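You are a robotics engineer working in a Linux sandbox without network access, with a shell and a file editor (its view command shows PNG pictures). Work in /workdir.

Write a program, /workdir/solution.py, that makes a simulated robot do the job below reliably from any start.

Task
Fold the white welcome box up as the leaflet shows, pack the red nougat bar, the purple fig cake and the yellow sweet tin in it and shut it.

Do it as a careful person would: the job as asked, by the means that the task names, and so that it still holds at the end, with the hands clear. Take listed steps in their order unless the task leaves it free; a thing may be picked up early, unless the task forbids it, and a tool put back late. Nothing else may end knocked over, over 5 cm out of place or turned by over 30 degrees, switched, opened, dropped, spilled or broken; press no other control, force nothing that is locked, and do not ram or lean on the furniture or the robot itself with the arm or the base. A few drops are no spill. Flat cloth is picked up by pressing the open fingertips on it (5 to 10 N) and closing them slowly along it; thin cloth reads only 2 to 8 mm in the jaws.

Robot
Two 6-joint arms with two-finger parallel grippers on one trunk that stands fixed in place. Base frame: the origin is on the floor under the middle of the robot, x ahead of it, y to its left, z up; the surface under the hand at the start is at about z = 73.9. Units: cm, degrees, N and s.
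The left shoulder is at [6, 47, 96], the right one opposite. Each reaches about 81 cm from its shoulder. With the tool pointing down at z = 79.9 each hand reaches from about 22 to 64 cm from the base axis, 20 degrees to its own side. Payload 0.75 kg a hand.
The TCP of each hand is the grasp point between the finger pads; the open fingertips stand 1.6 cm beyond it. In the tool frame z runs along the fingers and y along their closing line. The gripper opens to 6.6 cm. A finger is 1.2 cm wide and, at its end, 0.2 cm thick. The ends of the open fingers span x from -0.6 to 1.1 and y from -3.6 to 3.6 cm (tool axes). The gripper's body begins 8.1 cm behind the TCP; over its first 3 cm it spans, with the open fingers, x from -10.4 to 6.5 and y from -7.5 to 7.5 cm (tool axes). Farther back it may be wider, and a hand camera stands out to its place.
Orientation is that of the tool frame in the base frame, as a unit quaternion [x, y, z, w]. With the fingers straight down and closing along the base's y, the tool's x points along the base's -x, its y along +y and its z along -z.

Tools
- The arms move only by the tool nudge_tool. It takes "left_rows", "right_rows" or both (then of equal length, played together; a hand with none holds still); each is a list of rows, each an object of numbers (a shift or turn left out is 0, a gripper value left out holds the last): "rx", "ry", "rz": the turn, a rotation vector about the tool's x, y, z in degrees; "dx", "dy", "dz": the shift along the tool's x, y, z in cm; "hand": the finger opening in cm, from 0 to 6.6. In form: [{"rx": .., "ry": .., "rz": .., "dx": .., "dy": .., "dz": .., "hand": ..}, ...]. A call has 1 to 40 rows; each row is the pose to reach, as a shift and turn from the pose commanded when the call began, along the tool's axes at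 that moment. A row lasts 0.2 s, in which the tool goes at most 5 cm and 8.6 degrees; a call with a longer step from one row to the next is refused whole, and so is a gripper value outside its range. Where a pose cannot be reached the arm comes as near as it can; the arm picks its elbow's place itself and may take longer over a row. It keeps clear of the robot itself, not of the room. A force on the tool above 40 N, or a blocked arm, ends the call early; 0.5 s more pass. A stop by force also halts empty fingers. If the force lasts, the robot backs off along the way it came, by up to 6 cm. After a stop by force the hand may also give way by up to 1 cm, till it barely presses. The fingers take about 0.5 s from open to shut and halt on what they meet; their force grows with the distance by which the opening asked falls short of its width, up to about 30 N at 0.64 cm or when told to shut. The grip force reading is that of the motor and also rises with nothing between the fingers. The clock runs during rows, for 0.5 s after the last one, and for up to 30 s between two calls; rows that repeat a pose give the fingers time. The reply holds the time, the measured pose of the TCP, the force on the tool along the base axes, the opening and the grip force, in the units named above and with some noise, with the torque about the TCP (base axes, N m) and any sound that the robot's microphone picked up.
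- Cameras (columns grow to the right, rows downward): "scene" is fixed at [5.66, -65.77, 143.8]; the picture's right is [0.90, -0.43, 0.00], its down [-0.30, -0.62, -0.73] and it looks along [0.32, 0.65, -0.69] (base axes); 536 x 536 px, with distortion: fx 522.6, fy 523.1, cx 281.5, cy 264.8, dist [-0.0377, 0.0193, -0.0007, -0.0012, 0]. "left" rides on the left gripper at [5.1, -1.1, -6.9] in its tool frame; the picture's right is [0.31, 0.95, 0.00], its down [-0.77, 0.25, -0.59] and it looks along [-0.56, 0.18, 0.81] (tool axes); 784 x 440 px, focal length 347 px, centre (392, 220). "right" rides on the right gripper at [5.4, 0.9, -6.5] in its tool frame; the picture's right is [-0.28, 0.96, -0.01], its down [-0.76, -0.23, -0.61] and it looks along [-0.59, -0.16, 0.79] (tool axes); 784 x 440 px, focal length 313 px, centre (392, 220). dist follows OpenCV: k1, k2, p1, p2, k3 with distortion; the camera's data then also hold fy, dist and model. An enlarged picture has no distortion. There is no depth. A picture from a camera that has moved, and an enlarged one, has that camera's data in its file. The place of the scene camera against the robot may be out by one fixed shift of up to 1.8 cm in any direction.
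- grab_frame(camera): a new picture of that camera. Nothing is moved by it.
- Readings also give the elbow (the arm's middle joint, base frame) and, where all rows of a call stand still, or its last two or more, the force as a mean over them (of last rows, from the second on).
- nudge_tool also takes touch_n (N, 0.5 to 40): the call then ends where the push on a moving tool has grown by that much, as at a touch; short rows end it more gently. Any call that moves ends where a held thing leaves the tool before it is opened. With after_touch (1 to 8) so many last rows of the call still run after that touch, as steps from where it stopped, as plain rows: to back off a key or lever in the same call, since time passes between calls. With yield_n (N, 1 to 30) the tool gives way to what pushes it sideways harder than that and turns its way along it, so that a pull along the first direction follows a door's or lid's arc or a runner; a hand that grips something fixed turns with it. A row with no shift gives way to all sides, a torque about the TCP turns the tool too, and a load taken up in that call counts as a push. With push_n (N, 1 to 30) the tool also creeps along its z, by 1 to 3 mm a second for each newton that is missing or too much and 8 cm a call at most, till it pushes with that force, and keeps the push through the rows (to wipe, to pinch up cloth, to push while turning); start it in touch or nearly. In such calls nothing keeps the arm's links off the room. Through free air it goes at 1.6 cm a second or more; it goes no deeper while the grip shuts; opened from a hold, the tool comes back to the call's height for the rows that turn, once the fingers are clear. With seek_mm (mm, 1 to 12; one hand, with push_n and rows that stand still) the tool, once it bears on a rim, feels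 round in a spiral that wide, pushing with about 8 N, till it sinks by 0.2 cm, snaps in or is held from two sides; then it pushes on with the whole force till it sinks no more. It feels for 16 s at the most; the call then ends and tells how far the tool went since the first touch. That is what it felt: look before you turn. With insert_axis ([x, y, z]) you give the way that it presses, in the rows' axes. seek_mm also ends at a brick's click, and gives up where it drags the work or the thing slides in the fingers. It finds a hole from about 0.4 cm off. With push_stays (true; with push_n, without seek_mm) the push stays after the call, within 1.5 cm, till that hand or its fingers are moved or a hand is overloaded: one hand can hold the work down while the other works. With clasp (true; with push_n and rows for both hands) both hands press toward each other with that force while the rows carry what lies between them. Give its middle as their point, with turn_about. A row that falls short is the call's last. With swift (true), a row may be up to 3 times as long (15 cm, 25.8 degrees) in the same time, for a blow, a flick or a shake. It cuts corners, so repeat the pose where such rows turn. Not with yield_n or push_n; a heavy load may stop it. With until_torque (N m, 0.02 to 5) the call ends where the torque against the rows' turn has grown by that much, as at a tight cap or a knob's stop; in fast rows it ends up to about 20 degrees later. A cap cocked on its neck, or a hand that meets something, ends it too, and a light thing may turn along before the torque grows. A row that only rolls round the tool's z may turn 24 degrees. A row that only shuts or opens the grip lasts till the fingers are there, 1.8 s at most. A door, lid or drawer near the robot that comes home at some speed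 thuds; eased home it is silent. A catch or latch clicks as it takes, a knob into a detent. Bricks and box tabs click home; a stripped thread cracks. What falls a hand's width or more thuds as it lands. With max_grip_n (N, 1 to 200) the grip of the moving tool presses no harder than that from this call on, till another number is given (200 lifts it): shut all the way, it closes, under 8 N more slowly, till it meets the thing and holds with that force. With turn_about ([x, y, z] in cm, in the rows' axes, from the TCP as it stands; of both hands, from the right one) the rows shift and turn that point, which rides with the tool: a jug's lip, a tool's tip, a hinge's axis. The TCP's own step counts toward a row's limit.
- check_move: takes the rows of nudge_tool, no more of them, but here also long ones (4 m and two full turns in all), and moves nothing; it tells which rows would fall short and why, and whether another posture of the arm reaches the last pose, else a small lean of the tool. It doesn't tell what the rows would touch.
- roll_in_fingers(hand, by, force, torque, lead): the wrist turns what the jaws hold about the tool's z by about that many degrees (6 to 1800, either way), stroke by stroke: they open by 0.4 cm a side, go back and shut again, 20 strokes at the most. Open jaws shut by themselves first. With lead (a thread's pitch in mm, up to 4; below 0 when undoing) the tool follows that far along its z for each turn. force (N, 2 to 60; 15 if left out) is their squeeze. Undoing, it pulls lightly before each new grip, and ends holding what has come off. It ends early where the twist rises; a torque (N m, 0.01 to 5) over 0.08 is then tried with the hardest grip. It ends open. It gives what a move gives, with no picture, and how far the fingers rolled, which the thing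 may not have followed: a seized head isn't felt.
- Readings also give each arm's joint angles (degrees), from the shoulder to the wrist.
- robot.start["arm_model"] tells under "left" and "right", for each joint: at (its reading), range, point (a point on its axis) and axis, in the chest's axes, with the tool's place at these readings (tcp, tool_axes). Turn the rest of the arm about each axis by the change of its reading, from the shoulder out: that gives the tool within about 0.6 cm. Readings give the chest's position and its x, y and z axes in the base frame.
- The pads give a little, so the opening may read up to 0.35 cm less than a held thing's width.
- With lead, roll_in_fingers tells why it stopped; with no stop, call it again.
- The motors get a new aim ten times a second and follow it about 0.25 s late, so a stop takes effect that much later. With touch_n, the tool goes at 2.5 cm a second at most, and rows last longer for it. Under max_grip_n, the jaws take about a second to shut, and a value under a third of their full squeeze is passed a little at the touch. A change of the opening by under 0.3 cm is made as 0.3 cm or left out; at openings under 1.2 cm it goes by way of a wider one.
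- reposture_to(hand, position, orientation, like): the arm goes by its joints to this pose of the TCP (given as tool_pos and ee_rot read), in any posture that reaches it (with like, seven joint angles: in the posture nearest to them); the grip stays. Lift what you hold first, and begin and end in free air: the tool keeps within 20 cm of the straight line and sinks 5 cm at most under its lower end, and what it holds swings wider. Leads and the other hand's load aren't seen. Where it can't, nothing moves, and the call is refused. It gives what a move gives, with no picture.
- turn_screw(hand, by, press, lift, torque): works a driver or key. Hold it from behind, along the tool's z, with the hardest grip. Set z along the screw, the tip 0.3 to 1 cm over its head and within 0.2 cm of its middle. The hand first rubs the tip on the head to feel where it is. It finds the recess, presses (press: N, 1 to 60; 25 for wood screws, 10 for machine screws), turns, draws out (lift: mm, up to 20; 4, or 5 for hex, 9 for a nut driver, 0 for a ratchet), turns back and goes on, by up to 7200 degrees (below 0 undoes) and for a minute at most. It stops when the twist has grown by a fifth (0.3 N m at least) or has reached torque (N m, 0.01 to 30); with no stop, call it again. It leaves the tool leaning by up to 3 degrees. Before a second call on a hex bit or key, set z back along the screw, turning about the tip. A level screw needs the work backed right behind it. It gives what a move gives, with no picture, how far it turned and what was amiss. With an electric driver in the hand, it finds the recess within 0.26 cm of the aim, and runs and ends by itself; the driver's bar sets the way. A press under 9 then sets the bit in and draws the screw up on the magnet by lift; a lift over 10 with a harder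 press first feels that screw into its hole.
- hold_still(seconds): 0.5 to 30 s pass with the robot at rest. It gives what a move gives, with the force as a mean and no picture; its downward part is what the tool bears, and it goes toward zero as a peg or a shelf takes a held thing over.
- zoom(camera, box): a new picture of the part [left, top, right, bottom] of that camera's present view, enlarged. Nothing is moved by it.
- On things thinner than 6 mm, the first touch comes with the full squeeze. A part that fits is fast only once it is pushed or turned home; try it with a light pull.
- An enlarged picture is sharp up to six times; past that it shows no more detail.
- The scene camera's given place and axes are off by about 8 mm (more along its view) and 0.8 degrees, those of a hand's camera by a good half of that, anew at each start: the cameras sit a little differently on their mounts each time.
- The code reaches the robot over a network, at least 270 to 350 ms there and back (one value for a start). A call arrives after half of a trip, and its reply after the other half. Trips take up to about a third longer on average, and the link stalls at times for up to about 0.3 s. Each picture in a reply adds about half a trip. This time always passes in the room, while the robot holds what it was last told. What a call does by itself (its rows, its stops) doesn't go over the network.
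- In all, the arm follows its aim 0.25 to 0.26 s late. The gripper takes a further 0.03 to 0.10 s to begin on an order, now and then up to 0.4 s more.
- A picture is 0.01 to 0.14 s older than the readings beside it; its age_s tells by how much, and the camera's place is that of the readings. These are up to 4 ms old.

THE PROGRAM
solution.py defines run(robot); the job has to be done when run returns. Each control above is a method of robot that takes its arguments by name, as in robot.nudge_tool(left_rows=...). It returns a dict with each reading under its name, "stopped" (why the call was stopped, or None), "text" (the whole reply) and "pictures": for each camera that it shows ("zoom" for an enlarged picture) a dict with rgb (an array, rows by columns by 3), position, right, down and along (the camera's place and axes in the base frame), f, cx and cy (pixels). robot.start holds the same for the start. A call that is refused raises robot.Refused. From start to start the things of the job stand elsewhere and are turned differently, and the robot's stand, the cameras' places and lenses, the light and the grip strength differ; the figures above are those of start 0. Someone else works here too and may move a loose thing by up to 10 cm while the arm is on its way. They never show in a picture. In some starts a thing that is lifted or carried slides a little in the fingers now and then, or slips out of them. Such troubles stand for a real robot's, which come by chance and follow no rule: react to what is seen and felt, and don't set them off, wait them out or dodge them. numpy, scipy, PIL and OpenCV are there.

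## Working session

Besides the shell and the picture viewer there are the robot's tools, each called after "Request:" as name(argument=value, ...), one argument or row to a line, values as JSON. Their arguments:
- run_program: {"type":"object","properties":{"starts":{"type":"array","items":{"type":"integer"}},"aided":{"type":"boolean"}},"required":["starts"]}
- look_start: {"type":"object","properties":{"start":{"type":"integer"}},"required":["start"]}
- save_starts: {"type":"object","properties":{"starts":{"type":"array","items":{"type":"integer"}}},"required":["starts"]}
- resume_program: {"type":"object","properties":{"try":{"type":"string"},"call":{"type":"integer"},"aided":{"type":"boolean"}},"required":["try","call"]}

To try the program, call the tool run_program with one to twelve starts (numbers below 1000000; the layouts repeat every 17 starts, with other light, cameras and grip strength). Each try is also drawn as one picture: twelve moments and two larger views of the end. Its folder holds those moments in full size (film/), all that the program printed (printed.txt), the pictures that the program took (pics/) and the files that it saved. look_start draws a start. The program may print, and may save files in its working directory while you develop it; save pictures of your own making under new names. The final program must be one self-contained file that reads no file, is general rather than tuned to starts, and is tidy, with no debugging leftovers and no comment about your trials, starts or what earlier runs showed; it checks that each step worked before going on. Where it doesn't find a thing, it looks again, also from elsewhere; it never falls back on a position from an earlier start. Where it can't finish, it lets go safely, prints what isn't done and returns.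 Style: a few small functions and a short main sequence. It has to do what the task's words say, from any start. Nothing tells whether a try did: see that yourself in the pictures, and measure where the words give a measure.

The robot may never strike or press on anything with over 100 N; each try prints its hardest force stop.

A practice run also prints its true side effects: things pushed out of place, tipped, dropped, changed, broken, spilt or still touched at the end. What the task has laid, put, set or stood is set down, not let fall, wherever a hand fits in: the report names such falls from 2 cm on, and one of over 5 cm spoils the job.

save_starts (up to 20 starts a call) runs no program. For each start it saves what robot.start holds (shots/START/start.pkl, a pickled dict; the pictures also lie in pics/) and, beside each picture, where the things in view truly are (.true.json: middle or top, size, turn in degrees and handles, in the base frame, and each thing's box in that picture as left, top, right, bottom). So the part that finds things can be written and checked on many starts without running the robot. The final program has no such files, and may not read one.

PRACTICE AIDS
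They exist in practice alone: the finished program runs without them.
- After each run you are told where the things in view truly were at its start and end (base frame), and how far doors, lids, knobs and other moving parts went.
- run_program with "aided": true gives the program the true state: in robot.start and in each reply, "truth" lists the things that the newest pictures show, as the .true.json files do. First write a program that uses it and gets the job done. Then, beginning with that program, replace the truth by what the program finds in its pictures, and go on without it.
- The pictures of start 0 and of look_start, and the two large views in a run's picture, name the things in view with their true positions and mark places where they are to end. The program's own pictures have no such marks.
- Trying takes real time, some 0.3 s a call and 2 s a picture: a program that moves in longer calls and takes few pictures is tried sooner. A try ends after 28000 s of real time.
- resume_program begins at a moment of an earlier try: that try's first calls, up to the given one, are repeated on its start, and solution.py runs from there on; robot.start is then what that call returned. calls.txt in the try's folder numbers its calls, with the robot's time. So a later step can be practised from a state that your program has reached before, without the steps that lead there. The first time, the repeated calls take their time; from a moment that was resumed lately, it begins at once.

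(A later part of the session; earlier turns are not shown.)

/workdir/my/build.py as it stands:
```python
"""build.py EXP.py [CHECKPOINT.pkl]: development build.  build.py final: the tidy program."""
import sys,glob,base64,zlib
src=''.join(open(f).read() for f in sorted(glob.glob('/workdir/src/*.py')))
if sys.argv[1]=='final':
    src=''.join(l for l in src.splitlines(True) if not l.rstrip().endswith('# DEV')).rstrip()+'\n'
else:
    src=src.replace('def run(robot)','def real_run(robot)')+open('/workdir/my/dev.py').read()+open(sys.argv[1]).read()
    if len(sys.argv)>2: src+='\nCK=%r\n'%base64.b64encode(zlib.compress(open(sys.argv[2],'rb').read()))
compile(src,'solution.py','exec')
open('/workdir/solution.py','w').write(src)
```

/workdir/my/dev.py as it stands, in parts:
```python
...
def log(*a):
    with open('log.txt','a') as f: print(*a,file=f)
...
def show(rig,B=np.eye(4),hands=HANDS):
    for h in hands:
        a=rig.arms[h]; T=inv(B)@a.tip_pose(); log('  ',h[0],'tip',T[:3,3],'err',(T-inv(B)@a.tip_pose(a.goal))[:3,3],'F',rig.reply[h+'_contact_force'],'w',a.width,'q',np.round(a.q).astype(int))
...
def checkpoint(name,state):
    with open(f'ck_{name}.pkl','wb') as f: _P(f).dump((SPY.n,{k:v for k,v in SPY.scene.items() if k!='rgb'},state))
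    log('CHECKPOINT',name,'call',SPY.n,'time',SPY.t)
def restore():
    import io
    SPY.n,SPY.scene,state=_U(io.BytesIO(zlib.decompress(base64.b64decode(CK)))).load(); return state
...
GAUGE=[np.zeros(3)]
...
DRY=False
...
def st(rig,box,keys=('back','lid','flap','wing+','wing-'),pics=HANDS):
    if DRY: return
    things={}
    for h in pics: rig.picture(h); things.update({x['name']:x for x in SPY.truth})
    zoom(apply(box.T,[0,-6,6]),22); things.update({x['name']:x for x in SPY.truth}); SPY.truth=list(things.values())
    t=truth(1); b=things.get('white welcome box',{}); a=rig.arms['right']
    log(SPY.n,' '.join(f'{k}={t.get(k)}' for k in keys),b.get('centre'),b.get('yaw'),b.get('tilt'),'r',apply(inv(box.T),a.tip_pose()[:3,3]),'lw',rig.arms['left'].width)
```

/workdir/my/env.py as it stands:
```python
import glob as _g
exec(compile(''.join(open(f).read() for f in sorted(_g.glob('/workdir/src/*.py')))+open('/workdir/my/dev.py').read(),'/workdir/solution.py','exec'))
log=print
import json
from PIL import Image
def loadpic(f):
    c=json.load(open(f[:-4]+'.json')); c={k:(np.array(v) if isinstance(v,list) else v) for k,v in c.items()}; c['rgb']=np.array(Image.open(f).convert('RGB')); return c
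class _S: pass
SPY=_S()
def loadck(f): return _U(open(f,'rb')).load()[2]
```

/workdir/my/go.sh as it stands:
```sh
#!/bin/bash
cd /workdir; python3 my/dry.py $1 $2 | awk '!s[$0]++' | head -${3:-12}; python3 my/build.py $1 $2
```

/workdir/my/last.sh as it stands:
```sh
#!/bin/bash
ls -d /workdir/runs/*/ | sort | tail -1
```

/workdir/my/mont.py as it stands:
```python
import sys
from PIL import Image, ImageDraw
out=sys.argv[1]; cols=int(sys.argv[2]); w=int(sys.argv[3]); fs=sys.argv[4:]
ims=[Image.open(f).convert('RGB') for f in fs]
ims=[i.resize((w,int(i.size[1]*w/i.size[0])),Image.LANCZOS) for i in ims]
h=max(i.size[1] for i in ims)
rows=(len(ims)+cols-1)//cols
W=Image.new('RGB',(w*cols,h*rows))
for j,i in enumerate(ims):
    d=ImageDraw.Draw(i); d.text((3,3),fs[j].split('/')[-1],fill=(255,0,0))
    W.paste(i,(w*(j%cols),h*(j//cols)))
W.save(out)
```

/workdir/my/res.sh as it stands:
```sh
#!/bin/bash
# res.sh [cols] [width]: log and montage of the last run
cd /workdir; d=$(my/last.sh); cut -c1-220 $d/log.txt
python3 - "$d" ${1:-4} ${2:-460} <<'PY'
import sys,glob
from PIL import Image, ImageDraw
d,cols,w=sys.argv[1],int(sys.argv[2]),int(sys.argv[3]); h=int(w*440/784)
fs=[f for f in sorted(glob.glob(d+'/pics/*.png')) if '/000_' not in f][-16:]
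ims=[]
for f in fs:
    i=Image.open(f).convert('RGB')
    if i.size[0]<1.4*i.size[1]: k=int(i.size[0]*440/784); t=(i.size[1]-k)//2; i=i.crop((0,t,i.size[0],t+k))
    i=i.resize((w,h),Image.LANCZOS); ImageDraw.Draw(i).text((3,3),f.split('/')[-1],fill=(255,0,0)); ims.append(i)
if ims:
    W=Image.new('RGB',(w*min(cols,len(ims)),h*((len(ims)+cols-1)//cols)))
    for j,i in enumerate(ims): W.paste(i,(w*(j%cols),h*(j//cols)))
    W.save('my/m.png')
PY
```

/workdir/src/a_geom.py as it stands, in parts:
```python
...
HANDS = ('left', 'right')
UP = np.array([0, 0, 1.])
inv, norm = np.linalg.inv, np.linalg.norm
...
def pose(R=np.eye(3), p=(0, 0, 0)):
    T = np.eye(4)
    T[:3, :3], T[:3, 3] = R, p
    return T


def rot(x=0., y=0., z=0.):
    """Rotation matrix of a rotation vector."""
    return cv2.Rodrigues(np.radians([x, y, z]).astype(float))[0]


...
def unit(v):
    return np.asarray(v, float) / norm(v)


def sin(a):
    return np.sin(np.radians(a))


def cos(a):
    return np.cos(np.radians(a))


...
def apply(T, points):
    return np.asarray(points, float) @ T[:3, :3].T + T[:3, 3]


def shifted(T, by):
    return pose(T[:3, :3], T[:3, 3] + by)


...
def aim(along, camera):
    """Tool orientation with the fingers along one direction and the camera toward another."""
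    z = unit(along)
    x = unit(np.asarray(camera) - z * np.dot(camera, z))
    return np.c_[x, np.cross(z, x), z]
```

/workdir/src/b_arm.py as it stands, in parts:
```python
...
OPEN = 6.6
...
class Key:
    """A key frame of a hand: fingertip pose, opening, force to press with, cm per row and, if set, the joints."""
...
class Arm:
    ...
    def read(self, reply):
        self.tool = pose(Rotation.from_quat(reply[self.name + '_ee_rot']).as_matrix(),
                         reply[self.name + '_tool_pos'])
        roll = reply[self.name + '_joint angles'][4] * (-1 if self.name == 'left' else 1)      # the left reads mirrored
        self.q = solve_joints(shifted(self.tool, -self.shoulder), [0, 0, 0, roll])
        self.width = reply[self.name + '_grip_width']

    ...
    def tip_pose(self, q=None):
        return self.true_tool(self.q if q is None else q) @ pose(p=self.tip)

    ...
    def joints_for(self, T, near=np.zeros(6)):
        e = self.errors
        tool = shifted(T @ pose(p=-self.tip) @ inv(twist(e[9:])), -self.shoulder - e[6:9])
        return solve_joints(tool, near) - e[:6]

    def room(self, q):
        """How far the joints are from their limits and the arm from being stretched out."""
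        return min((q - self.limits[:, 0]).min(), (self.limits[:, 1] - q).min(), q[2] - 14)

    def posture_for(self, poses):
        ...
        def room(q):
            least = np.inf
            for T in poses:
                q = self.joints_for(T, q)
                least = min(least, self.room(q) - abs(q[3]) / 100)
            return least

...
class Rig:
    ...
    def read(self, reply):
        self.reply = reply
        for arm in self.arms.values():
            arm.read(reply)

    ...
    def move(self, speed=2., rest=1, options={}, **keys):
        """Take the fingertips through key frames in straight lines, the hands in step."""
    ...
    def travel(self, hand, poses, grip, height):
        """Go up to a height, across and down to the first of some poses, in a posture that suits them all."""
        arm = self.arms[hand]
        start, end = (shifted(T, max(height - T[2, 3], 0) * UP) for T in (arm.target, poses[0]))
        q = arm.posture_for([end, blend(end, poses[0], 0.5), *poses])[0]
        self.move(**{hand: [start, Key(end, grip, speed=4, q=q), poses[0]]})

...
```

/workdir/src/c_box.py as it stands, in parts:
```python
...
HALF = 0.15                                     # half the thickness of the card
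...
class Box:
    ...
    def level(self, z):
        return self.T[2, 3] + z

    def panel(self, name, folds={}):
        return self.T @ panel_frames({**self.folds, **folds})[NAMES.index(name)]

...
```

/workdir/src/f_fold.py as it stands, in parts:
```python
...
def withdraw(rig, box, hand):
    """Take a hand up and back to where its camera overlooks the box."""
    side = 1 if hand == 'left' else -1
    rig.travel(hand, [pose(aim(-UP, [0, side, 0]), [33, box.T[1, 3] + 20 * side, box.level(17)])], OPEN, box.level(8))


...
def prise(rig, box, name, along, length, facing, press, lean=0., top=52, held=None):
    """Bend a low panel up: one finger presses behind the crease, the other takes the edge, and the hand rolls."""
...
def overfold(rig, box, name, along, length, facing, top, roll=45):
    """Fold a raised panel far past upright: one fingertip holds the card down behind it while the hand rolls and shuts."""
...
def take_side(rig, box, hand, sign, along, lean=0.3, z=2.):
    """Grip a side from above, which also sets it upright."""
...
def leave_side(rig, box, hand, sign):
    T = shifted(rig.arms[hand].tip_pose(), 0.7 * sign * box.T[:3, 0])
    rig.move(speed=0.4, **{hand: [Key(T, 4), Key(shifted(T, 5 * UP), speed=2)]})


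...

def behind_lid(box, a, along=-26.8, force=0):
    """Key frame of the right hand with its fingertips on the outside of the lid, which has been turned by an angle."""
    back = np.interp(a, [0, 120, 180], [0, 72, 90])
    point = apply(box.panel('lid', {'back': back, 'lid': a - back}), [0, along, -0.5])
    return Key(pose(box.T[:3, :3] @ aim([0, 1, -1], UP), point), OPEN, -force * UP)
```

```bash
cd /workdir
cat > my/e3.py <<'E'
def main(robot):
    rig,sv,box=restore(); GAUGE[0]=np.array([-.54,0,0])
    sense(rig,box)
    if min(box.folds[k] for k in ('flap','wing+','wing-'))<80 or box.folds['back']<25: return log('diverged',box.folds)
    L=rig.arms['left']; z=box.T[2,3]
    for (x,y,yaw,w),(X,Y,A) in (((23.4,24.8,101,3.8),(0,-3.6,180)),((32.1,43.4,89,4.8),(-2.9,2.6,90)),((33.5,26.5,180,5.4),(3.3,2.3,180))):
        S=pose(aim(-UP,[cos(yaw),sin(yaw),0]),[x-.54,y,z+.3]); G=box.T@pose(aim(-UP,[cos(A),sin(A),0]),[X,Y,.65])
        rig.travel('left',[S,G],OPEN,box.level(8))
        rig.move(rest=8,options={'max_grip_n':4.5},left=Key(S,0)); log(L.width,DRY or rig.reply['left_grip_force'])
        rig.travel('left',[G],0,box.level(7)); log(L.width)
        L.grip=w; rig.move(rest=2,options={'max_grip_n':200},left=[Key(G,w+.6)]*2+[shifted(G,7*UP)])
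    sense(rig,box)
    T=take_side(rig,box,'left',-1,3.5,.85,2.8)
    checkpoint('packed',(rig,sv,box))
    rig.move(left=Key(T,0,-5*UP))
    for aa in ((45,55,65,75,85,95,105,115),(125,135)):
        rig.move(right=[behind_lid(box,a) for a in aa]); st(rig,box,pics=['left'])
    T=shifted(L.tip_pose(),-0.7*box.T[:3,0]); rig.move(left=[Key(T,4,speed=.4),T@pose(p=[0,0,-6]),box.T@pose(T[:3,:3],[0,18,7])]); st(rig,box,pics=['left'])
    for aa in ((145,155),(162,),(170,175)):
        rig.move(speed=1,right=[behind_lid(box,a) for a in aa]); st(rig,box,pics=['left'])
    for f in (5,12,20):
        rig.move(speed=.3,right=behind_lid(box,180,force=f)); st(rig,box,pics=['left'])
    rig.move(speed=.5,right=[behind_lid(box,180),shifted(behind_lid(box,180).T,3*UP)]); st(rig,box,pics=['left'])
    withdraw(rig,box,'right'); st(rig,box,pics=['left'])
E
my/go.sh my/e3.py runs/059_start11/ck_up.pkl 50 | grep -E "plat|room|hands|Failed|Error|body=[0-]"
```

```text
travel l 33 plat=-1.6 
 l 9 plat=-1.6 
travel l 21 plat=-1.6 
take_side>travel l 46 plat=0.0 fing=-0.3inner left pitch=1 
```

Request:
resume_program(
  try="059_start11",
  call=433,
  aided=true,
)

```text
start 11: the program ran to its end; ended at 1035 s after 65 calls; force stops 0; side effects: none; picture: runs/060_start11/film.png
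truly, at the start (base frame, cm): white welcome box middle [31.9, -5.5, 73.8], turned -180.0 degrees; red nougat bar middle [23.4, 24.8, 74.6], turned -79.0 degrees; white welcome box inside top [31.9, -5.7, 74.0], turned -180.0 degrees; purple fig cake middle [32.1, 43.4, 74.7], turned -91.0 degrees; yellow sweet tin middle [33.0, 29.5, 74.7], turned 93.0 degrees; white welcome box left side middle [42.6, -5.5, 73.8], turned to -0.0 degrees (shut 90.0, open 0.0); white welcome box front wall middle [31.9, 5.7, 73.8], turned to -0.0 degrees (shut 90.0, open 0.0); white welcome box left front ear middle [42.6, 5.7, 73.8], turned to -0.0 degrees (shut 90.0, open 0.0); white welcome box wall top middle [31.9, 8.6, 73.8], turned to -0.0 degrees (shut 90.0, open 0.0); white welcome box back wall middle [31.9, -16.8, 73.8], turned to -0.0 degrees (shut 90.0, open 0.0); white welcome box right side middle [21.2, -5.5, 73.8], turned to -0.0 degrees (shut 90.0, open 0.0); white welcome box left back ear middle [42.6, -16.7, 73.8], turned to 0.0 degrees (shut 90.0, open 0.0); white welcome box inner wall middle [31.9, 11.4, 73.8], turned to -0.0 degrees (shut 90.0, open 0.0); white welcome box right front ear middle [21.2, 5.7, 73.8], turned to -0.0 degrees (shut 90.0, open 0.0); tennis ball middle [55.2, 31.5, 77.4], turned 118.0 degrees; white welcome box right back ear middle [21.2, -16.7, 73.8], turned to 0.0 degrees (shut 90.0, open 0.0)
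truly, at the end (base frame, cm): white welcome box middle [37.3, 4.2, 73.8], turned -180.0 degrees; red nougat bar middle [23.4, 24.8, 74.6], turned -79.0 degrees; white welcome box front wall middle [37.3, 12.9, 76.4], turned to 89.4 degrees (shut 90.0, open 0.0); white welcome box lid flap middle [37.3, 8.6, 87.0], turned to 102.3 degrees (shut 90.0, open 0.0); white welcome box lid middle [37.3, 1.3, 83.9], turned to 60.1 degrees (shut 90.0, open 0.0); white welcome box back wall middle [37.3, -4.8, 76.4], turned to 81.9 degrees (shut 90.0, open 0.0); white welcome box right back ear middle [32.0, -4.2, 76.4], turned to 89.1 degrees (shut 90.0, open 0.0); tennis ball middle [55.2, 31.5, 77.4], turned 118.0 degrees; white welcome box right side middle [29.2, 4.2, 76.4], turned to 89.8 degrees (shut 90.0, open 0.0); white welcome box left side middle [45.5, 4.2, 76.4], turned to 89.5 degrees (shut 90.0, open 0.0); blue trinket dish middle [55.2, 31.5, 74.7], turned -62.0 degrees; white welcome box right lid wing middle [29.6, 2.7, 82.6], turned to 90.1 degrees (shut 90.0, open 0.0); white welcome box left lid wing middle [45.1, 2.8, 82.6], turned to 87.4 degrees (shut 90.0, open 0.0); box leaflet middle [68.8, -12.6, 87.0], turned -78.0 degrees
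truly, parts that move: white welcome box left side turns from 90 (shut) to 0 (open) degrees: -0 at the start, -0 to 89.5 on the way, 89.5 at the end; white welcome box front wall turns from 90 (shut) to 0 (open) degrees: -0 at the start, -0 to 90 on the way, 89.4 at the end; white welcome box left front ear turns from 90 (shut) to 0 (open) degrees: -0 at the start, -0 to 89.6 on the way, 89.6 at the end; white welcome box wall top turns from 90 (shut) to 0 (open) degrees: -0 at the start, -0 to 87.3 on the way, 86.6 at the end; white welcome box back wall turns from 90 (shut) to 0 (open) degrees: -0 at the start, -0.2 to 90.5 on the way, 81.9 at the end; white welcome box right side turns from 90 (shut) to 0 (open) degrees: -0 at the start, -0 to 91.2 on the way, 89.8 at the end; white welcome box left back ear turns from 90 (shut) to 0 (open) degrees: 0 at the start, 0 to 90.1 on the way, 89.1 at the end; white welcome box inner wall turns from 90 (shut) to 0 (open) degrees: -0 at the start, -0 to 93.3 on the way, 92.6 at the end
```

```bash
cd /workdir && my/res.sh 4 400 | grep -v TRUTH
```

```text
   !! out of reach left ["row 5 (row 5: the arm would meet the robot's body; short by 0.4 cm and 0.0 degrees)"]
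   !! out of reach left ["row 1 (row 1: the arm would meet the robot's body; short by 0.9 cm and 1.0 degrees)"]
4.46 0.0
0.0
4.67 5.8
4.67
5.31 4.1
5.3
CHECKPOINT packed call 462 time 992.2
466 back=82.2 lid=25.7 flap=102.6 wing+=86.4 wing-=90.2 [37.3, 3.8, 73.8] -179.0 0 r [ 0.26 -5.7  16.95] lw 0.19
469 back=90.5 lid=37.1 flap=102.6 wing+=86.4 wing-=90.2 [37.3, 3.8, 73.8] -179.0 0 r [ 0.25 -1.22 14.69] lw 0.19
472 back=90.5 lid=36.4 flap=102.6 wing+=86.4 wing-=90.2 [37.3, 4.0, 73.8] -179.0 0 r [ 0.25 -1.19 14.68] lw 4.03
475 back=90.5 lid=59.3 flap=102.6 wing+=87.1 wing-=90.2 [37.3, 4.2, 73.8] -180.0 0 r [ 0.3   2.08 11.26] lw 4.03
478 back=90.5 lid=67.8 flap=102.5 wing+=87.3 wing-=90.2 [37.3, 4.2, 73.8] -180.0 0 r [0.3  2.8  9.78] lw 4.03
481 back=90.5 lid=82.9 flap=102.4 wing+=87.7 wing-=90.2 [37.3, 4.2, 73.8] -180.0 0 r [0.31 3.93 6.98] lw 4.03
484 back=90.5 lid=90.6 flap=102.3 wing+=87.9 wing-=90.2 [37.3, 4.2, 73.8] -180.0 0 r [0.19 4.   5.48] lw 4.03
487 back=90.5 lid=92.2 flap=102.3 wing+=88.0 wing-=90.2 [37.3, 4.2, 73.8] -180.0 0 r [0.11 3.93 5.1 ] lw 4.03
490 back=90.5 lid=92.3 flap=102.5 wing+=88.0 wing-=90.2 [37.3, 4.2, 73.8] -180.0 0 r [-0.17  4.08  5.06] lw 4.03
493 back=86.3 lid=79.9 flap=102.3 wing+=87.7 wing-=90.2 [37.3, 4.2, 73.8] -180.0 0 r [-0.01  4.23  8.66] lw 4.03
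498 back=81.9 lid=60.1 flap=102.3 wing+=87.4 wing-=90.1 [37.3, 4.2, 73.8] -180.0 0 r [ -4.07 -20.09  17.25] lw 4.03
```

```bash
cd /workdir; ls runs/00[1-3]*/pics | head -40
```

```text
runs/002_start10/pics:
000_left.json
000_left.png
000_right.json
000_right.png
000_scene.json
000_scene.png
001_zoom.json
001_zoom.png
002_zoom.json
002_zoom.png
003_zoom.json
003_zoom.png
004_zoom.json
004_zoom.png
005_zoom.json
005_zoom.png
006_zoom.json
006_zoom.png

runs/003_start11/pics:
000_left.json
000_left.png
000_right.json
000_right.png
000_scene.json
000_scene.png
002_right.json
002_right.png
003_left.json
003_left.png
007_right.json
007_right.png
008_zoom.json
008_zoom.png
013_right.json
013_right.png
014_zoom.json
014_zoom.png
```

```bash
cd /workdir && python3 my/mont.py my/m.png 3 520 runs/002_start10/pics/00[1-6]_zoom.png
```

```text
(no output)
```

View /workdir/my/m.png

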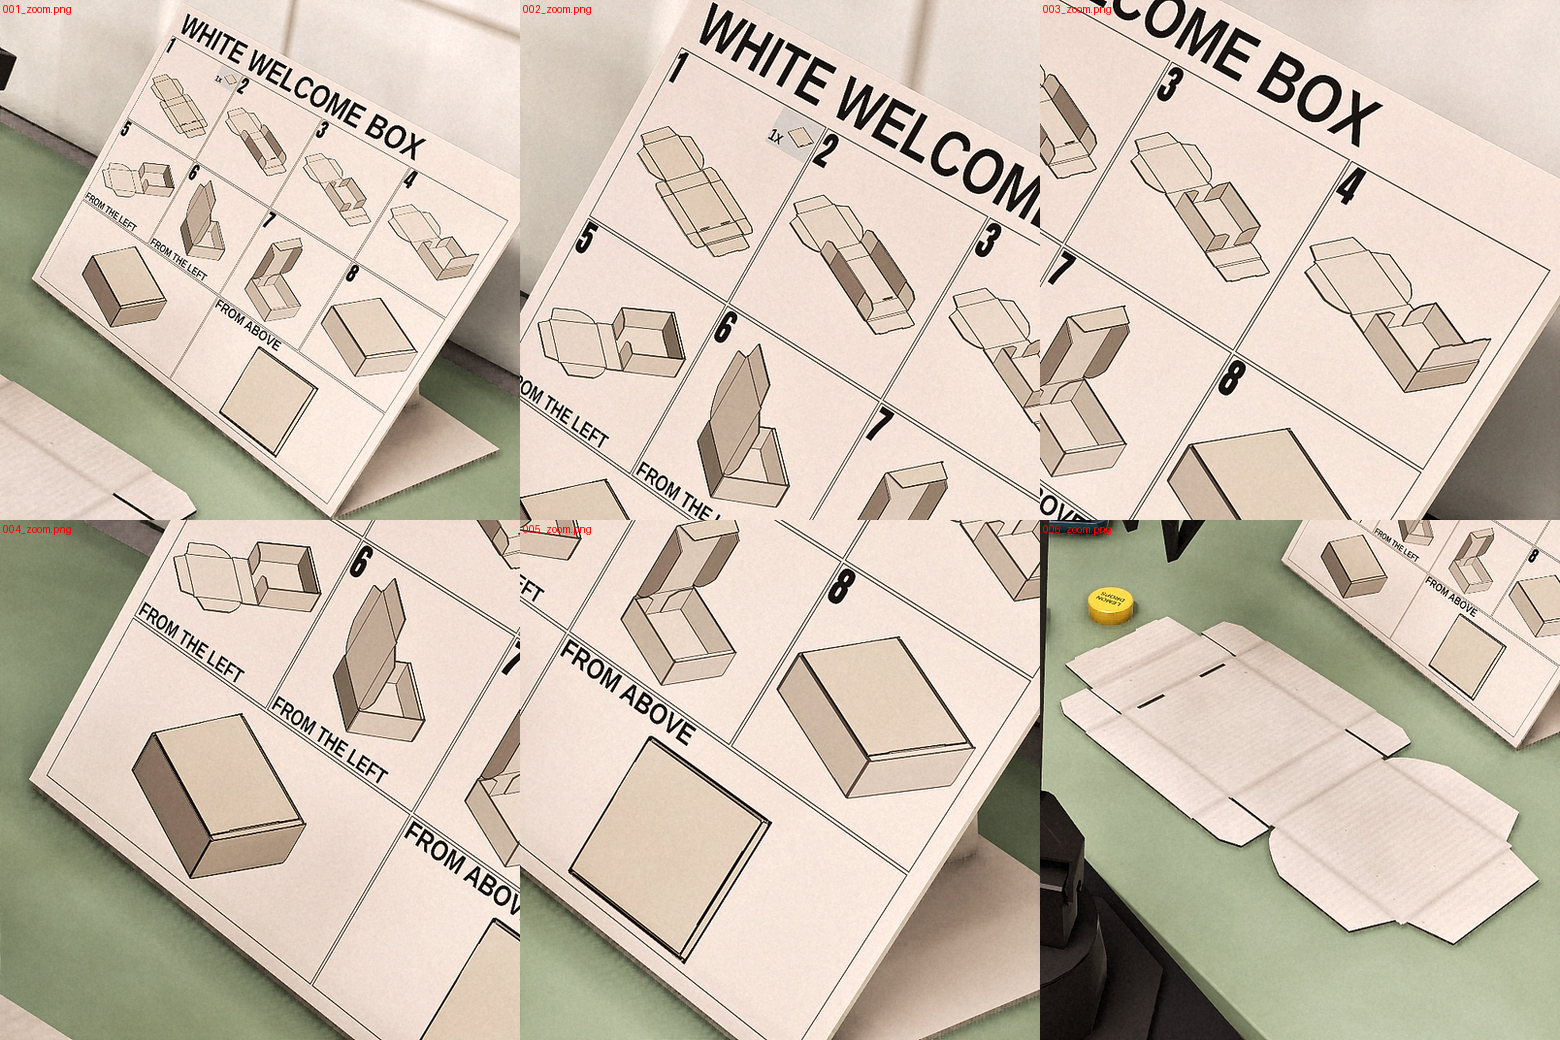

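```bash
cd /workdir && cat >> src/f_fold.py <<'E'


def across_hinge(box, a, force=0):
    """Key frame of the right hand with one finger on the turned lid and, toward the end, the other behind the back wall."""
    def on_lid(a):
        back = min(0.75 * a, 90)
        lid = inv(box.T) @ box.panel('lid', {'back': back, 'lid': a - back})
        return apply(lid, [0, np.interp(a, [70, 135], [-26.8, -18.95]), -0.2])

    chord = on_lid(max(a, 135)) - [0, -8.85, 3.4]
    grip, up = min(norm(chord), np.interp(a, [110, 135], [0, OPEN])), unit(chord)
    return Key(box.T @ pose(aim([0, up[2], -up[1]], [1, 0, 0]), on_lid(a) - up * grip / 2), grip, force * box.T[:3, 1])


def on_flap(box, lid, flap, force=0):
    """Key frame of the left hand with its fingertips on the outside of the lid's flap."""
    point = apply(box.panel('flap', {'back': 90, 'lid': lid, 'flap': flap}), [0, -32.7, -0.5])
    return Key(pose(box.T[:3, :3] @ aim([0, -1, -1], UP), point), OPEN, -force * box.T[:3, 1])
E
cat > my/e4.py <<'E'
def closing(rig,box):
    L=rig.arms['left']
    rig.travel('right',[shifted(across_hinge(box,25).T,[0,-6,0])]+[across_hinge(box,a).T for a in (25,60,100,140,175)],0,box.level(8))
    rig.move(right=[across_hinge(box,a) for a in range(25,136,10)]); st(rig,box,pics=['left'])
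    T=shifted(L.tip_pose(),-0.7*box.T[:3,0]); rig.move(left=[Key(T,4,speed=.4),T@pose(p=[0,0,-6]),box.T@pose(T[:3,:3],[-8,13,9]),Key(shifted(on_flap(box,64,40).T,[0,2.5,0]),OPEN)]); st(rig,box,pics=['left'])
    rig.move(speed=.5,right=[across_hinge(box,a) for a in (145,154)]); st(rig,box,pics=['left'])
    rig.move(speed=.5,left=[on_flap(box,64,f,F) for f,F in ((45,0),(65,0),(85,1.5),(105,3))],right=[across_hinge(box,154,F) for F in (0,0,1,2)]); st(rig,box,pics=['left']); show(rig,box.T)
    rig.move(speed=.5,left=[on_flap(box,l,105,3) for l in (71,78)],right=[across_hinge(box,90+l,2) for l in (71,78)]); st(rig,box,pics=['left']); show(rig,box.T)
    rig.move(speed=.5,right=across_hinge(box,174,2)); st(rig,box,pics=['left'])
    rig.move(speed=.5,left=shifted(on_flap(box,78,105).T,[0,3,2]),right=across_hinge(box,174)); st(rig,box,pics=['left'])
    T=box.T@pose(aim([0,-1,-1],UP),[0,6.3,5.65])
    rig.move(speed=.5,left=[shifted(T,3*UP),T,Key(T,push=-10*UP)],right=[across_hinge(box,a) for a in (174,178,178)]); st(rig,box,pics=['left'])
    rig.move(speed=.5,left=[T,shifted(T,[0,5,5])],right=[shifted(across_hinge(box,178).T,[0,-2,2])]); st(rig,box,pics=['left'])
    for h in HANDS: withdraw(rig,box,h)
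    if not DRY: SPY.hold_still(seconds=20)
    st(rig,box,pics=['left'])
E
cat my/e4.py > my/e3.py; cat >> my/e3.py <<'E'
def main(robot):
    rig,sv,box=restore(); GAUGE[0]=np.array([-.54,0,0])
    grip = pose(aim([0.25, 0, -1], [-1, 0, 0]), [0, -0.5, 1.9])
    goal=[box.T]; L=rig.arms['left']; z=box.T[2,3]
    def held(tip,w=0): return Key(goal[0] @ pose(rot(x=-tip), [0, 8.8, -HALF]) @ grip, w, -4 * UP*(w==0))
    for name,x,along,length,facing,tops in (('wing+',33,-23,4.43,-1,(140,175)),('wing-',40.5,-23,4.43,1,(140,175)),('flap',36,0,4.27,-1,(115,))):
        goal[0]=box.T=pose(p=[x,-5,z]); rig.move(speed=1,left=held(0))
        sense(rig,box)
        prise(rig,box,name,along,length,facing,16,held=held)
        sense(rig,box,{name:38})
        for top in tops:
            overfold(rig,box,name,along,length,facing,top,45 if top<150 else 33)
            sense(rig,box,{name:top/2}); log(name,box.folds[name])
        withdraw(rig,box,'right')
    goal[0]=box.T=pose(p=[37,0,z]); rig.move(speed=1,left=held(0))
    T=L.target; rig.move(left=[Key(T,3)]*3+[shifted(T,6*UP)])
    sense(rig,box)
    T=take_side(rig,box,'left',-1,-1,.65,.9)
    rig.travel('right',[behind_lid(box,4,-35).T]+[behind_lid(box,a).T for a in (5,60,120,180)],OPEN,box.level(8))
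    P=box.T@pose(p=[8.3,0,0]); lifted=P@pose(rot(y=20))@inv(P)@T
    rig.move(speed=1,left=lifted)
    rig.move(speed=1,right=[behind_lid(box,4,-29),behind_lid(box,16)],left=[lifted,Key(shifted(T,-.4*UP),0,-15*UP)])
    rig.move(right=[behind_lid(box,a) for a in range(25,116,10)]); st(rig,box,pics=['left'])
    rig.move(right=[behind_lid(box,a) for a in range(105,24,-10)]+[behind_lid(box,25,-35)])
    leave_side(rig,box,'left',-1)
    sense(rig,box,{'back':35})
    for (x,y,yaw,w),(X,Y,A) in (((32.1,43.4,89,4.8),(-2.9,2.6,90)),((33.5,26.5,180,5.4),(3.3,2.3,180))):
        S=pose(aim(-UP,[cos(yaw),sin(yaw),0]),[x-.54,y,z+.3]); G=box.T@pose(aim(-UP,[cos(A),sin(A),0]),[X,Y,.65])
        rig.travel('left',[S,G],OPEN,box.level(8))
        rig.move(rest=8,options={'max_grip_n':4.5},left=Key(S,0))
        rig.travel('left',[G],0,box.level(7))
        L.grip=w; rig.move(rest=2,options={'max_grip_n':200},left=[Key(G,w+.6)]*2+[shifted(G,7*UP)])
    withdraw(rig,box,'left'); sense(rig,box)
    T=take_side(rig,box,'left',-1,3,.85,2.9)
    checkpoint('packed',(rig,sv,box))
    closing(rig,box)
E
my/go.sh my/e3.py runs/055_start11/ck_held.pkl 150 | grep -E "plat=[01-]|room|hands|Failed|Error|body=[0-]|closing"
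```

```text
overfold r 20 table=1.9 leaf=1.2 body=0.4wing+ 
take_side>travel l 36 plat=-0.2 fing=-0.2top left pitch=0 
closing>travel r 55 body=0.9flap right pitch=0 
closing r 26 body=-1.8wing- 
closing r 7 body=-1.3wing- 
closing lr 13 body=0.6lid 
closing lr 9 body=0.8lid 
closing r 3 body=2.9lid 
closing>withdraw>travel l 34  left pitch=2 
closing>withdraw>travel r 26 body=-0.8wing- fing=-0.1wing- right pitch=1 
```

```bash
cd /workdir && cat > /tmp/a.py <<'E'
exec(open('/workdir/my/env.py').read())
rig,sv,box=loadck('runs/058_start11/ck_flap.pkl'); R=rig.arms['right']; L=rig.arms['left']
box.T=pose(p=[37,0,box.T[2,3]])
for a in (25,100,135,175): print(a,np.round(R.joints_for(across_hinge(box,a).T,[0,0,0,70])),np.round(R.joints_for(across_hinge(box,a).T@pose(rot(z=180)),[0,0,0,70])))
for lean in (.65,.85): print(np.round(L.joints_for(box.T@pose(aim([0,-lean,-1],[0,-1,0]),[-8.15,3,2.9]))))
print(L.limits.T)
E
python3 /tmp/a.py
```

```text
25 [  7.  26. 131.  81.  54. 117.] [  7.  27. 129.  79.  54. -61.]
100 [ 35.  20. 117.  87.  41. 144.] [ 34.  21. 115.  84.  42. -35.]
135 [ 36.  34. 115. 100.  40. 127.] [ 36.  35. 113.  98.  41. -51.]
175 [  47.   33.   98.   28.   31. -156.] [46. 34. 96. 28. 33. 24.]
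[-53.  32. 110. -65.  21. -91.]
[-51.  32. 114.  86. -23. 120.]
[[-175. -104.    2. -175. -105. -175.]
 [ 175.   70.  178.  175.  126.  175.]]
```

```bash
cd /workdir && python3 - <<'E'
s=open('src/f_fold.py').read()
s=s.replace("aim([0, up[2], -up[1]], [1, 0, 0])","aim([0, up[2], -up[1]], [-1, 0, 0])")
open('src/f_fold.py','w').write(s)
s=open('src/b_arm.py').read()
s=s.replace("""            least = np.inf
            for T in poses:
                q = self.joints_for(T, q)
                least = min(least, self.room(q) - abs(q[3]) / 100)""","""            least = 12 if q[4] > 0 else 7        # a wrist bent downward is preferred
            for T in poses:
                q = self.joints_for(T, q)
                least = min(least, self.room(q) + np.sign(q[4]) / 10)""")
open('src/b_arm.py','w').write(s)
E
my/go.sh my/e3.py runs/055_start11/ck_held.pkl 150 | grep -E "plat=[01-]|room|hands|Failed|Error|body=[0-]|closing"
```

```text
overfold r 20 table=1.9 leaf=1.2 body=0.4wing+ 
closing r 26 body=-1.8wing+ 
closing r 7 body=-1.3wing+ 
closing lr 13 body=0.6lid 
closing lr 9 body=0.8lid 
closing r 3 body=2.9lid 
```

Request:
resume_program(
  try="055_start11",
  call=277,
  aided=true,
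)

```text
start 11: the program ran to its end; ended at 984 s after 174 calls; force stops 0; side effects: none; picture: runs/061_start11/film.png
truly, at the start (base frame, cm): white welcome box middle [31.9, -5.5, 73.8], turned -180.0 degrees; red nougat bar middle [23.4, 24.8, 74.6], turned -79.0 degrees; white welcome box inside top [31.9, -5.7, 74.0], turned -180.0 degrees; purple fig cake middle [32.1, 43.4, 74.7], turned -91.0 degrees; yellow sweet tin middle [33.0, 29.5, 74.7], turned 93.0 degrees; white welcome box left side middle [42.6, -5.5, 73.8], turned to -0.0 degrees (shut 90.0, open 0.0); white welcome box front wall middle [31.9, 5.7, 73.8], turned to -0.0 degrees (shut 90.0, open 0.0); white welcome box left front ear middle [42.6, 5.7, 73.8], turned to -0.0 degrees (shut 90.0, open 0.0); white welcome box wall top middle [31.9, 8.6, 73.8], turned to -0.0 degrees (shut 90.0, open 0.0); white welcome box back wall middle [31.9, -16.8, 73.8], turned to -0.0 degrees (shut 90.0, open 0.0); white welcome box right side middle [21.2, -5.5, 73.8], turned to -0.0 degrees (shut 90.0, open 0.0); white welcome box left back ear middle [42.6, -16.7, 73.8], turned to 0.0 degrees (shut 90.0, open 0.0); white welcome box inner wall middle [31.9, 11.4, 73.8], turned to -0.0 degrees (shut 90.0, open 0.0); white welcome box right front ear middle [21.2, 5.7, 73.8], turned to -0.0 degrees (shut 90.0, open 0.0); tennis ball middle [55.2, 31.5, 77.4], turned 118.0 degrees; white welcome box right back ear middle [21.2, -16.7, 73.8], turned to 0.0 degrees (shut 90.0, open 0.0)
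truly, at the end (base frame, cm): white welcome box middle [38.0, 1.6, 73.8], turned 180.0 degrees; red nougat bar middle [23.4, 24.8, 74.6], turned -79.0 degrees; white welcome box inside top [38.0, 1.5, 74.0], turned 180.0 degrees; purple fig cake middle [35.2, 4.0, 75.0], turned -91.0 degrees; yellow sweet tin middle [41.3, 3.9, 75.0], turned 96.0 degrees; white welcome box lid flap middle [37.9, -9.3, 95.2], turned to 58.6 degrees (shut 90.0, open 0.0); white welcome box lid middle [37.9, -10.7, 85.9], turned to 38.6 degrees (shut 90.0, open 0.0); white welcome box right lid wing middle [30.4, -8.7, 86.3], turned to 95.4 degrees (shut 90.0, open 0.0); white welcome box left lid wing middle [45.4, -8.8, 86.3], turned to 95.3 degrees (shut 90.0, open 0.0); white welcome box wall top middle [38.0, 10.0, 79.0], turned to 85.8 degrees (shut 90.0, open 0.0); white welcome box front wall middle [38.0, 10.3, 76.4], turned to 89.5 degrees (shut 90.0, open 0.0); white welcome box inner wall middle [38.0, 9.6, 76.5], turned to 93.3 degrees (shut 90.0, open 0.0); white welcome box back wall middle [37.9, -8.7, 75.8], turned to 49.2 degrees (shut 90.0, open 0.0); white welcome box right back ear middle [32.6, -6.7, 76.4], turned to 89.3 degrees (shut 90.0, open 0.0); white welcome box left back ear middle [43.3, -6.8, 76.4], turned to 89.0 degrees (shut 90.0, open 0.0); white welcome box right side middle [29.8, 1.7, 76.4], turned to 89.8 degrees (shut 90.0, open 0.0)
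truly, parts that move: white welcome box left side turns from 90 (shut) to 0 (open) degrees: -0 at the start, -0 to 89.2 on the way, 89 at the end; white welcome box front wall turns from 90 (shut) to 0 (open) degrees: -0 at the start, -0 to 90.4 on the way, 89.5 at the end; white welcome box left front ear turns from 90 (shut) to 0 (open) degrees: -0 at the start, -0 to 89.8 on the way, 89.6 at the end; white welcome box wall top turns from 90 (shut) to 0 (open) degrees: -0 at the start, -0 to 89.2 on the way, 85.8 at the end; white welcome box back wall turns from 90 (shut) to 0 (open) degrees: -0 at the start, -9.6 to 90.6 on the way, 49.2 at the end; white welcome box right side turns from 90 (shut) to 0 (open) degrees: -0 at the start, -0 to 91.5 on the way, 89.8 at the end; white welcome box left back ear turns from 90 (shut) to 0 (open) degrees: 0 at the start, 0 to 92.7 on the way, 89 at the end; white welcome box inner wall turns from 90 (shut) to 0 (open) degrees: -0 at the start, -0 to 93.6 on the way, 93.3 at the end
```

```bash
cd /workdir && sed -i 's/\[-16:\]/[-int(__import__("os").environ.get("N",16)):]/' my/res.sh; N=20 my/res.sh 4 400 | grep -v TRUTH | grep -v " up \| down \| roll "
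```

```text
wing+ off 6.58 0.0 {'wing+': 33, 'lid': 0, 'back': 0}
over wing+ 140 125.2 1.17 [6.9, -0.1, 20.4]
wing+ 66.7
over wing+ 175 172.0 2.22 [-4.9, -3.1, 18.7]
wing+ 95.6
wing- off 6.58 0.0 {'wing-': 38, 'lid': 0, 'back': 0}
over wing- 140 126.1 1.31 [-15.9, -7.3, 26.4]
wing- 67.7
over wing- 175 172.0 2.16 [5.7, 2.7, 17.4]
wing- 95.6
flap off 6.59 0.0 {'flap': 37, 'lid': 0, 'back': 0}
over flap 115 105.7 2.53 [-11.3, -10.5, 21.0]
flap 55.7
389 back=79.1 lid=26.9 flap=55.6 wing+=95.4 wing-=95.5 [37.4, 0.8, 73.9] -179.0 1 r [ 0.13 -5.6  17.14] lw 0.18
CHECKPOINT packed call 414 time 902.8
419 back=90.6 lid=31.2 flap=None wing+=95.4 wing-=95.5 [37.8, 0.4, 73.8] -179.0 0 r [ 0.4  -6.7   8.13] lw 0.18
422 back=90.6 lid=34.6 flap=55.5 wing+=95.4 wing-=95.5 [37.8, 0.5, 73.8] -179.0 0 r [ 0.33 -7.16  6.74] lw 6.59
425 back=90.6 lid=48.2 flap=55.5 wing+=95.4 wing-=95.5 [37.9, 1.2, 73.8] -179.0 0 r [ 0.41 -6.67  6.13] lw 6.59
428 back=90.6 lid=47.6 flap=56.3 wing+=95.4 wing-=95.5 [37.8, 1.5, 73.8] -179.0 0 r [ 0.31 -6.45  6.15] lw 6.59
   l tip [-0.58  6.42  9.78] err [-0.58 -0.58  0.04] F [-5.9, 4.9, 2.1] w 6.59 q [-37  27 109 -75  36 -72]
   r tip [ 0.31 -6.45  6.15] err [0.31 0.01 0.67] F [0.6, -3.0, -4.2] w 6.59 q [ 40  32 105  68  30 -18]
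431 back=90.6 lid=57.7 flap=70.8 wing+=95.4 wing-=95.5 [37.9, 1.7, 73.8] -180.0 0 r [ 0.34 -5.86  6.08] lw 6.59
   l tip [-0.42  7.48  5.63] err [-0.42 -0.18 -0.19] F [0.5, 2.0, 2.3] w 6.59 q [-36  32 110 -83  35 -62]
   r tip [ 0.34 -5.86  6.08] err [0.34 0.37 1.2 ] F [-7.4, -10.9, 11.2] w 6.05 q [44 32 98 40 31 12]
434 back=90.6 lid=58.2 flap=70.8 wing+=95.4 wing-=95.5 [38.0, 1.9, 73.8] -180.0 0 r [ 0.49 -5.79  6.26] lw 6.59
437 back=86.2 lid=72.0 flap=29.9 wing+=95.4 wing-=95.5 [38.0, 1.9, 73.8] -180.0 0 r [ 0.43 -5.82  5.64] lw 6.59
440 back=87.3 lid=67.9 flap=103.3 wing+=95.4 wing-=95.5 [38.5, 1.9, 73.8] 180.0 0 r [ 0.82 -5.84  5.98] lw 6.58
443 back=80.9 lid=55.7 flap=58.7 wing+=95.3 wing-=95.4 [38.2, 1.5, 73.8] -179.0 0 r [ 0.21 -8.26  6.78] lw 6.59
451 back=49.2 lid=38.6 flap=58.6 wing+=95.3 wing-=95.4 [38.0, 1.6, 73.8] 180.0 0 r [ -4.29 -20.09  17.25] lw 6.59
```

View /workdir/my/m.png

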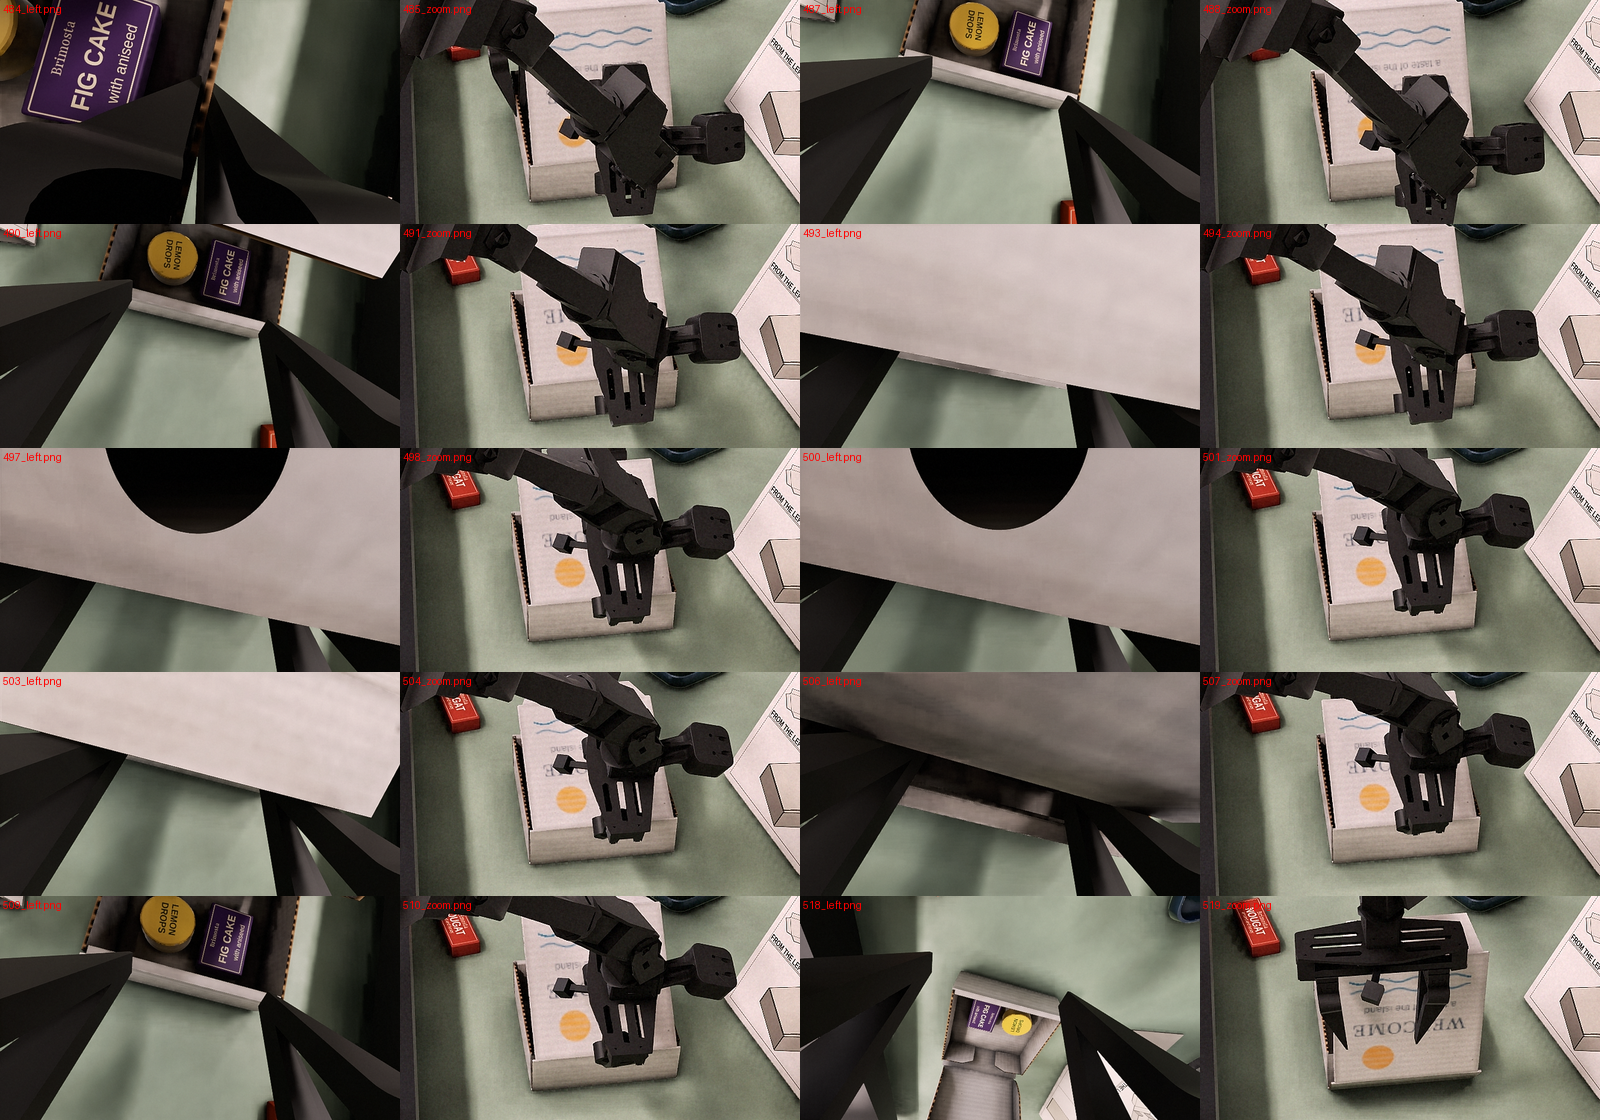

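```bash
cd /workdir; python3 - <<'E'
s=open('src/f_fold.py').read()
a=s.index('def behind_lid')
s=s[:a]+'''def behind_lid(box, a, beyond=0.):
    """Key frame of the right hand with its fingertips on the outside of the lid, which has been turned by an angle."""
    back, along = min(0.72 * a, 90), np.interp(a, [70, 125], [13, 10.5]) + beyond
    point = apply(box.panel('lid', {'back': back, 'lid': a - back}), [0, -13.75 - along, -0.5])
    return Key(pose(box.T[:3, :3] @ aim([0, np.interp(a, [50, 100], [1, 1.6]), -1], UP), point), OPEN)


def over_flap(box, lid, flap, down=0., inward=0.):
    """Key frame of the left hand with one fingertip on the lid and the other on its flap."""
    folds = {'back': 90, 'lid': lid, 'flap': flap}
    a, b = apply(box.panel('lid', folds), [0, -26.7, -HALF]), apply(box.panel('flap', folds), [0, -33.25, -HALF])
    x, y = box.T[:3, 0], box.T[:3, 1]
    return Key(pose(aim(np.cross(b - a, x), -x), (a + b) / 2), norm(b - a) - inward / 15, -down * UP - inward * y)
'''
open('src/f_fold.py','w').write(s)
E
cat > my/e4.py <<'E'
def closing(rig,box):
    L=rig.arms['left']
    rig.travel('right',[behind_lid(box,25,8).T]+[behind_lid(box,a).T for a in (25,60,100,160)],OPEN,box.level(8))
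    rig.move(right=[behind_lid(box,a) for a in range(25,131,15)]); st(rig,box,pics=['left'])
    T=shifted(L.tip_pose(),-0.7*box.T[:3,0]); rig.move(left=[Key(T,4,speed=.4),T@pose(p=[0,0,-12])])
    rig.move(speed=1,right=[behind_lid(box,a) for a in (140,150,158)]); st(rig,box,pics=['left'])
    sense(rig,box,{'back':90,'lid':64})
    rig.travel('left',[over_flap(box,l,f).T for l,f in ((60,45),(69,45),(78,105),(90,40))],OPEN,box.level(15))
    rig.move(speed=.4,left=over_flap(box,69,48,3)); st(rig,box,pics=['left'])
    B=box.T@pose(aim([0,.85,-1],UP),[0,-9.4,3.6])
    rig.move(right=[shifted(rig.arms['right'].target,[0,-2,1.5]),shifted(B,[0,-2,4]),shifted(B,[0,-1.5,0]),Key(B,speed=.5)]); st(rig,box,pics=['left']); show(rig,box.T)
    steps=((69,60,3,0),(69,75,3,2),(70,90,3,3),(71,107,3,3),(78,107,4,3))
    rig.move(speed=.6,left=[over_flap(box,*s) for s in steps],right=[Key(B,push=s[3]*box.T[:3,1]*.7) for s in steps]); st(rig,box,pics=['left']); show(rig,box.T)
    def end(z,f): return Key(box.T@pose(aim([0,.08,-1],[-1,0,0]),[0,6.8,z]),5.4,-f*UP)
    rig.move(speed=.5,left=[over_flap(box,79,80,4),over_flap(box,83,45,6),end(5.5,8),end(5.5,18)],right=Key(B)); st(rig,box,pics=['left'])
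    rig.move(speed=.5,left=[end(5.5,0),end(9,0)],right=[shifted(B,[0,-2,2])]); st(rig,box,pics=['left'])
    for h in HANDS: withdraw(rig,box,h)
    if not DRY: SPY.hold_still(seconds=20)
    st(rig,box,pics=['left'])
def main(robot):
    rig,sv,box=restore(); GAUGE[0]=np.array([-.54,0,0])
    sense(rig,box)
    if min(box.folds[k] for k in ('flap','wing+','wing-'))<45 or box.folds['back']<25: return log('diverged',box.folds)
    closing(rig,box)
E
my/go.sh my/e4.py runs/061_start11/ck_packed.pkl 150
```

```text
closing r 23 body=-2.1flap 
closing r 7 body=1.4lid 
closing>travel l 21 hands=0.2 
closing l 8 hands=0.3 
closing r 15 hands=2.3 
closing lr 14 body=1.9flap 
closing lr 16 body=0.6lid 
closing lr 14 body=0.6lid 
closing>withdraw>travel l 17 fing=-0.3flap 
time [46.800000000000004]
```

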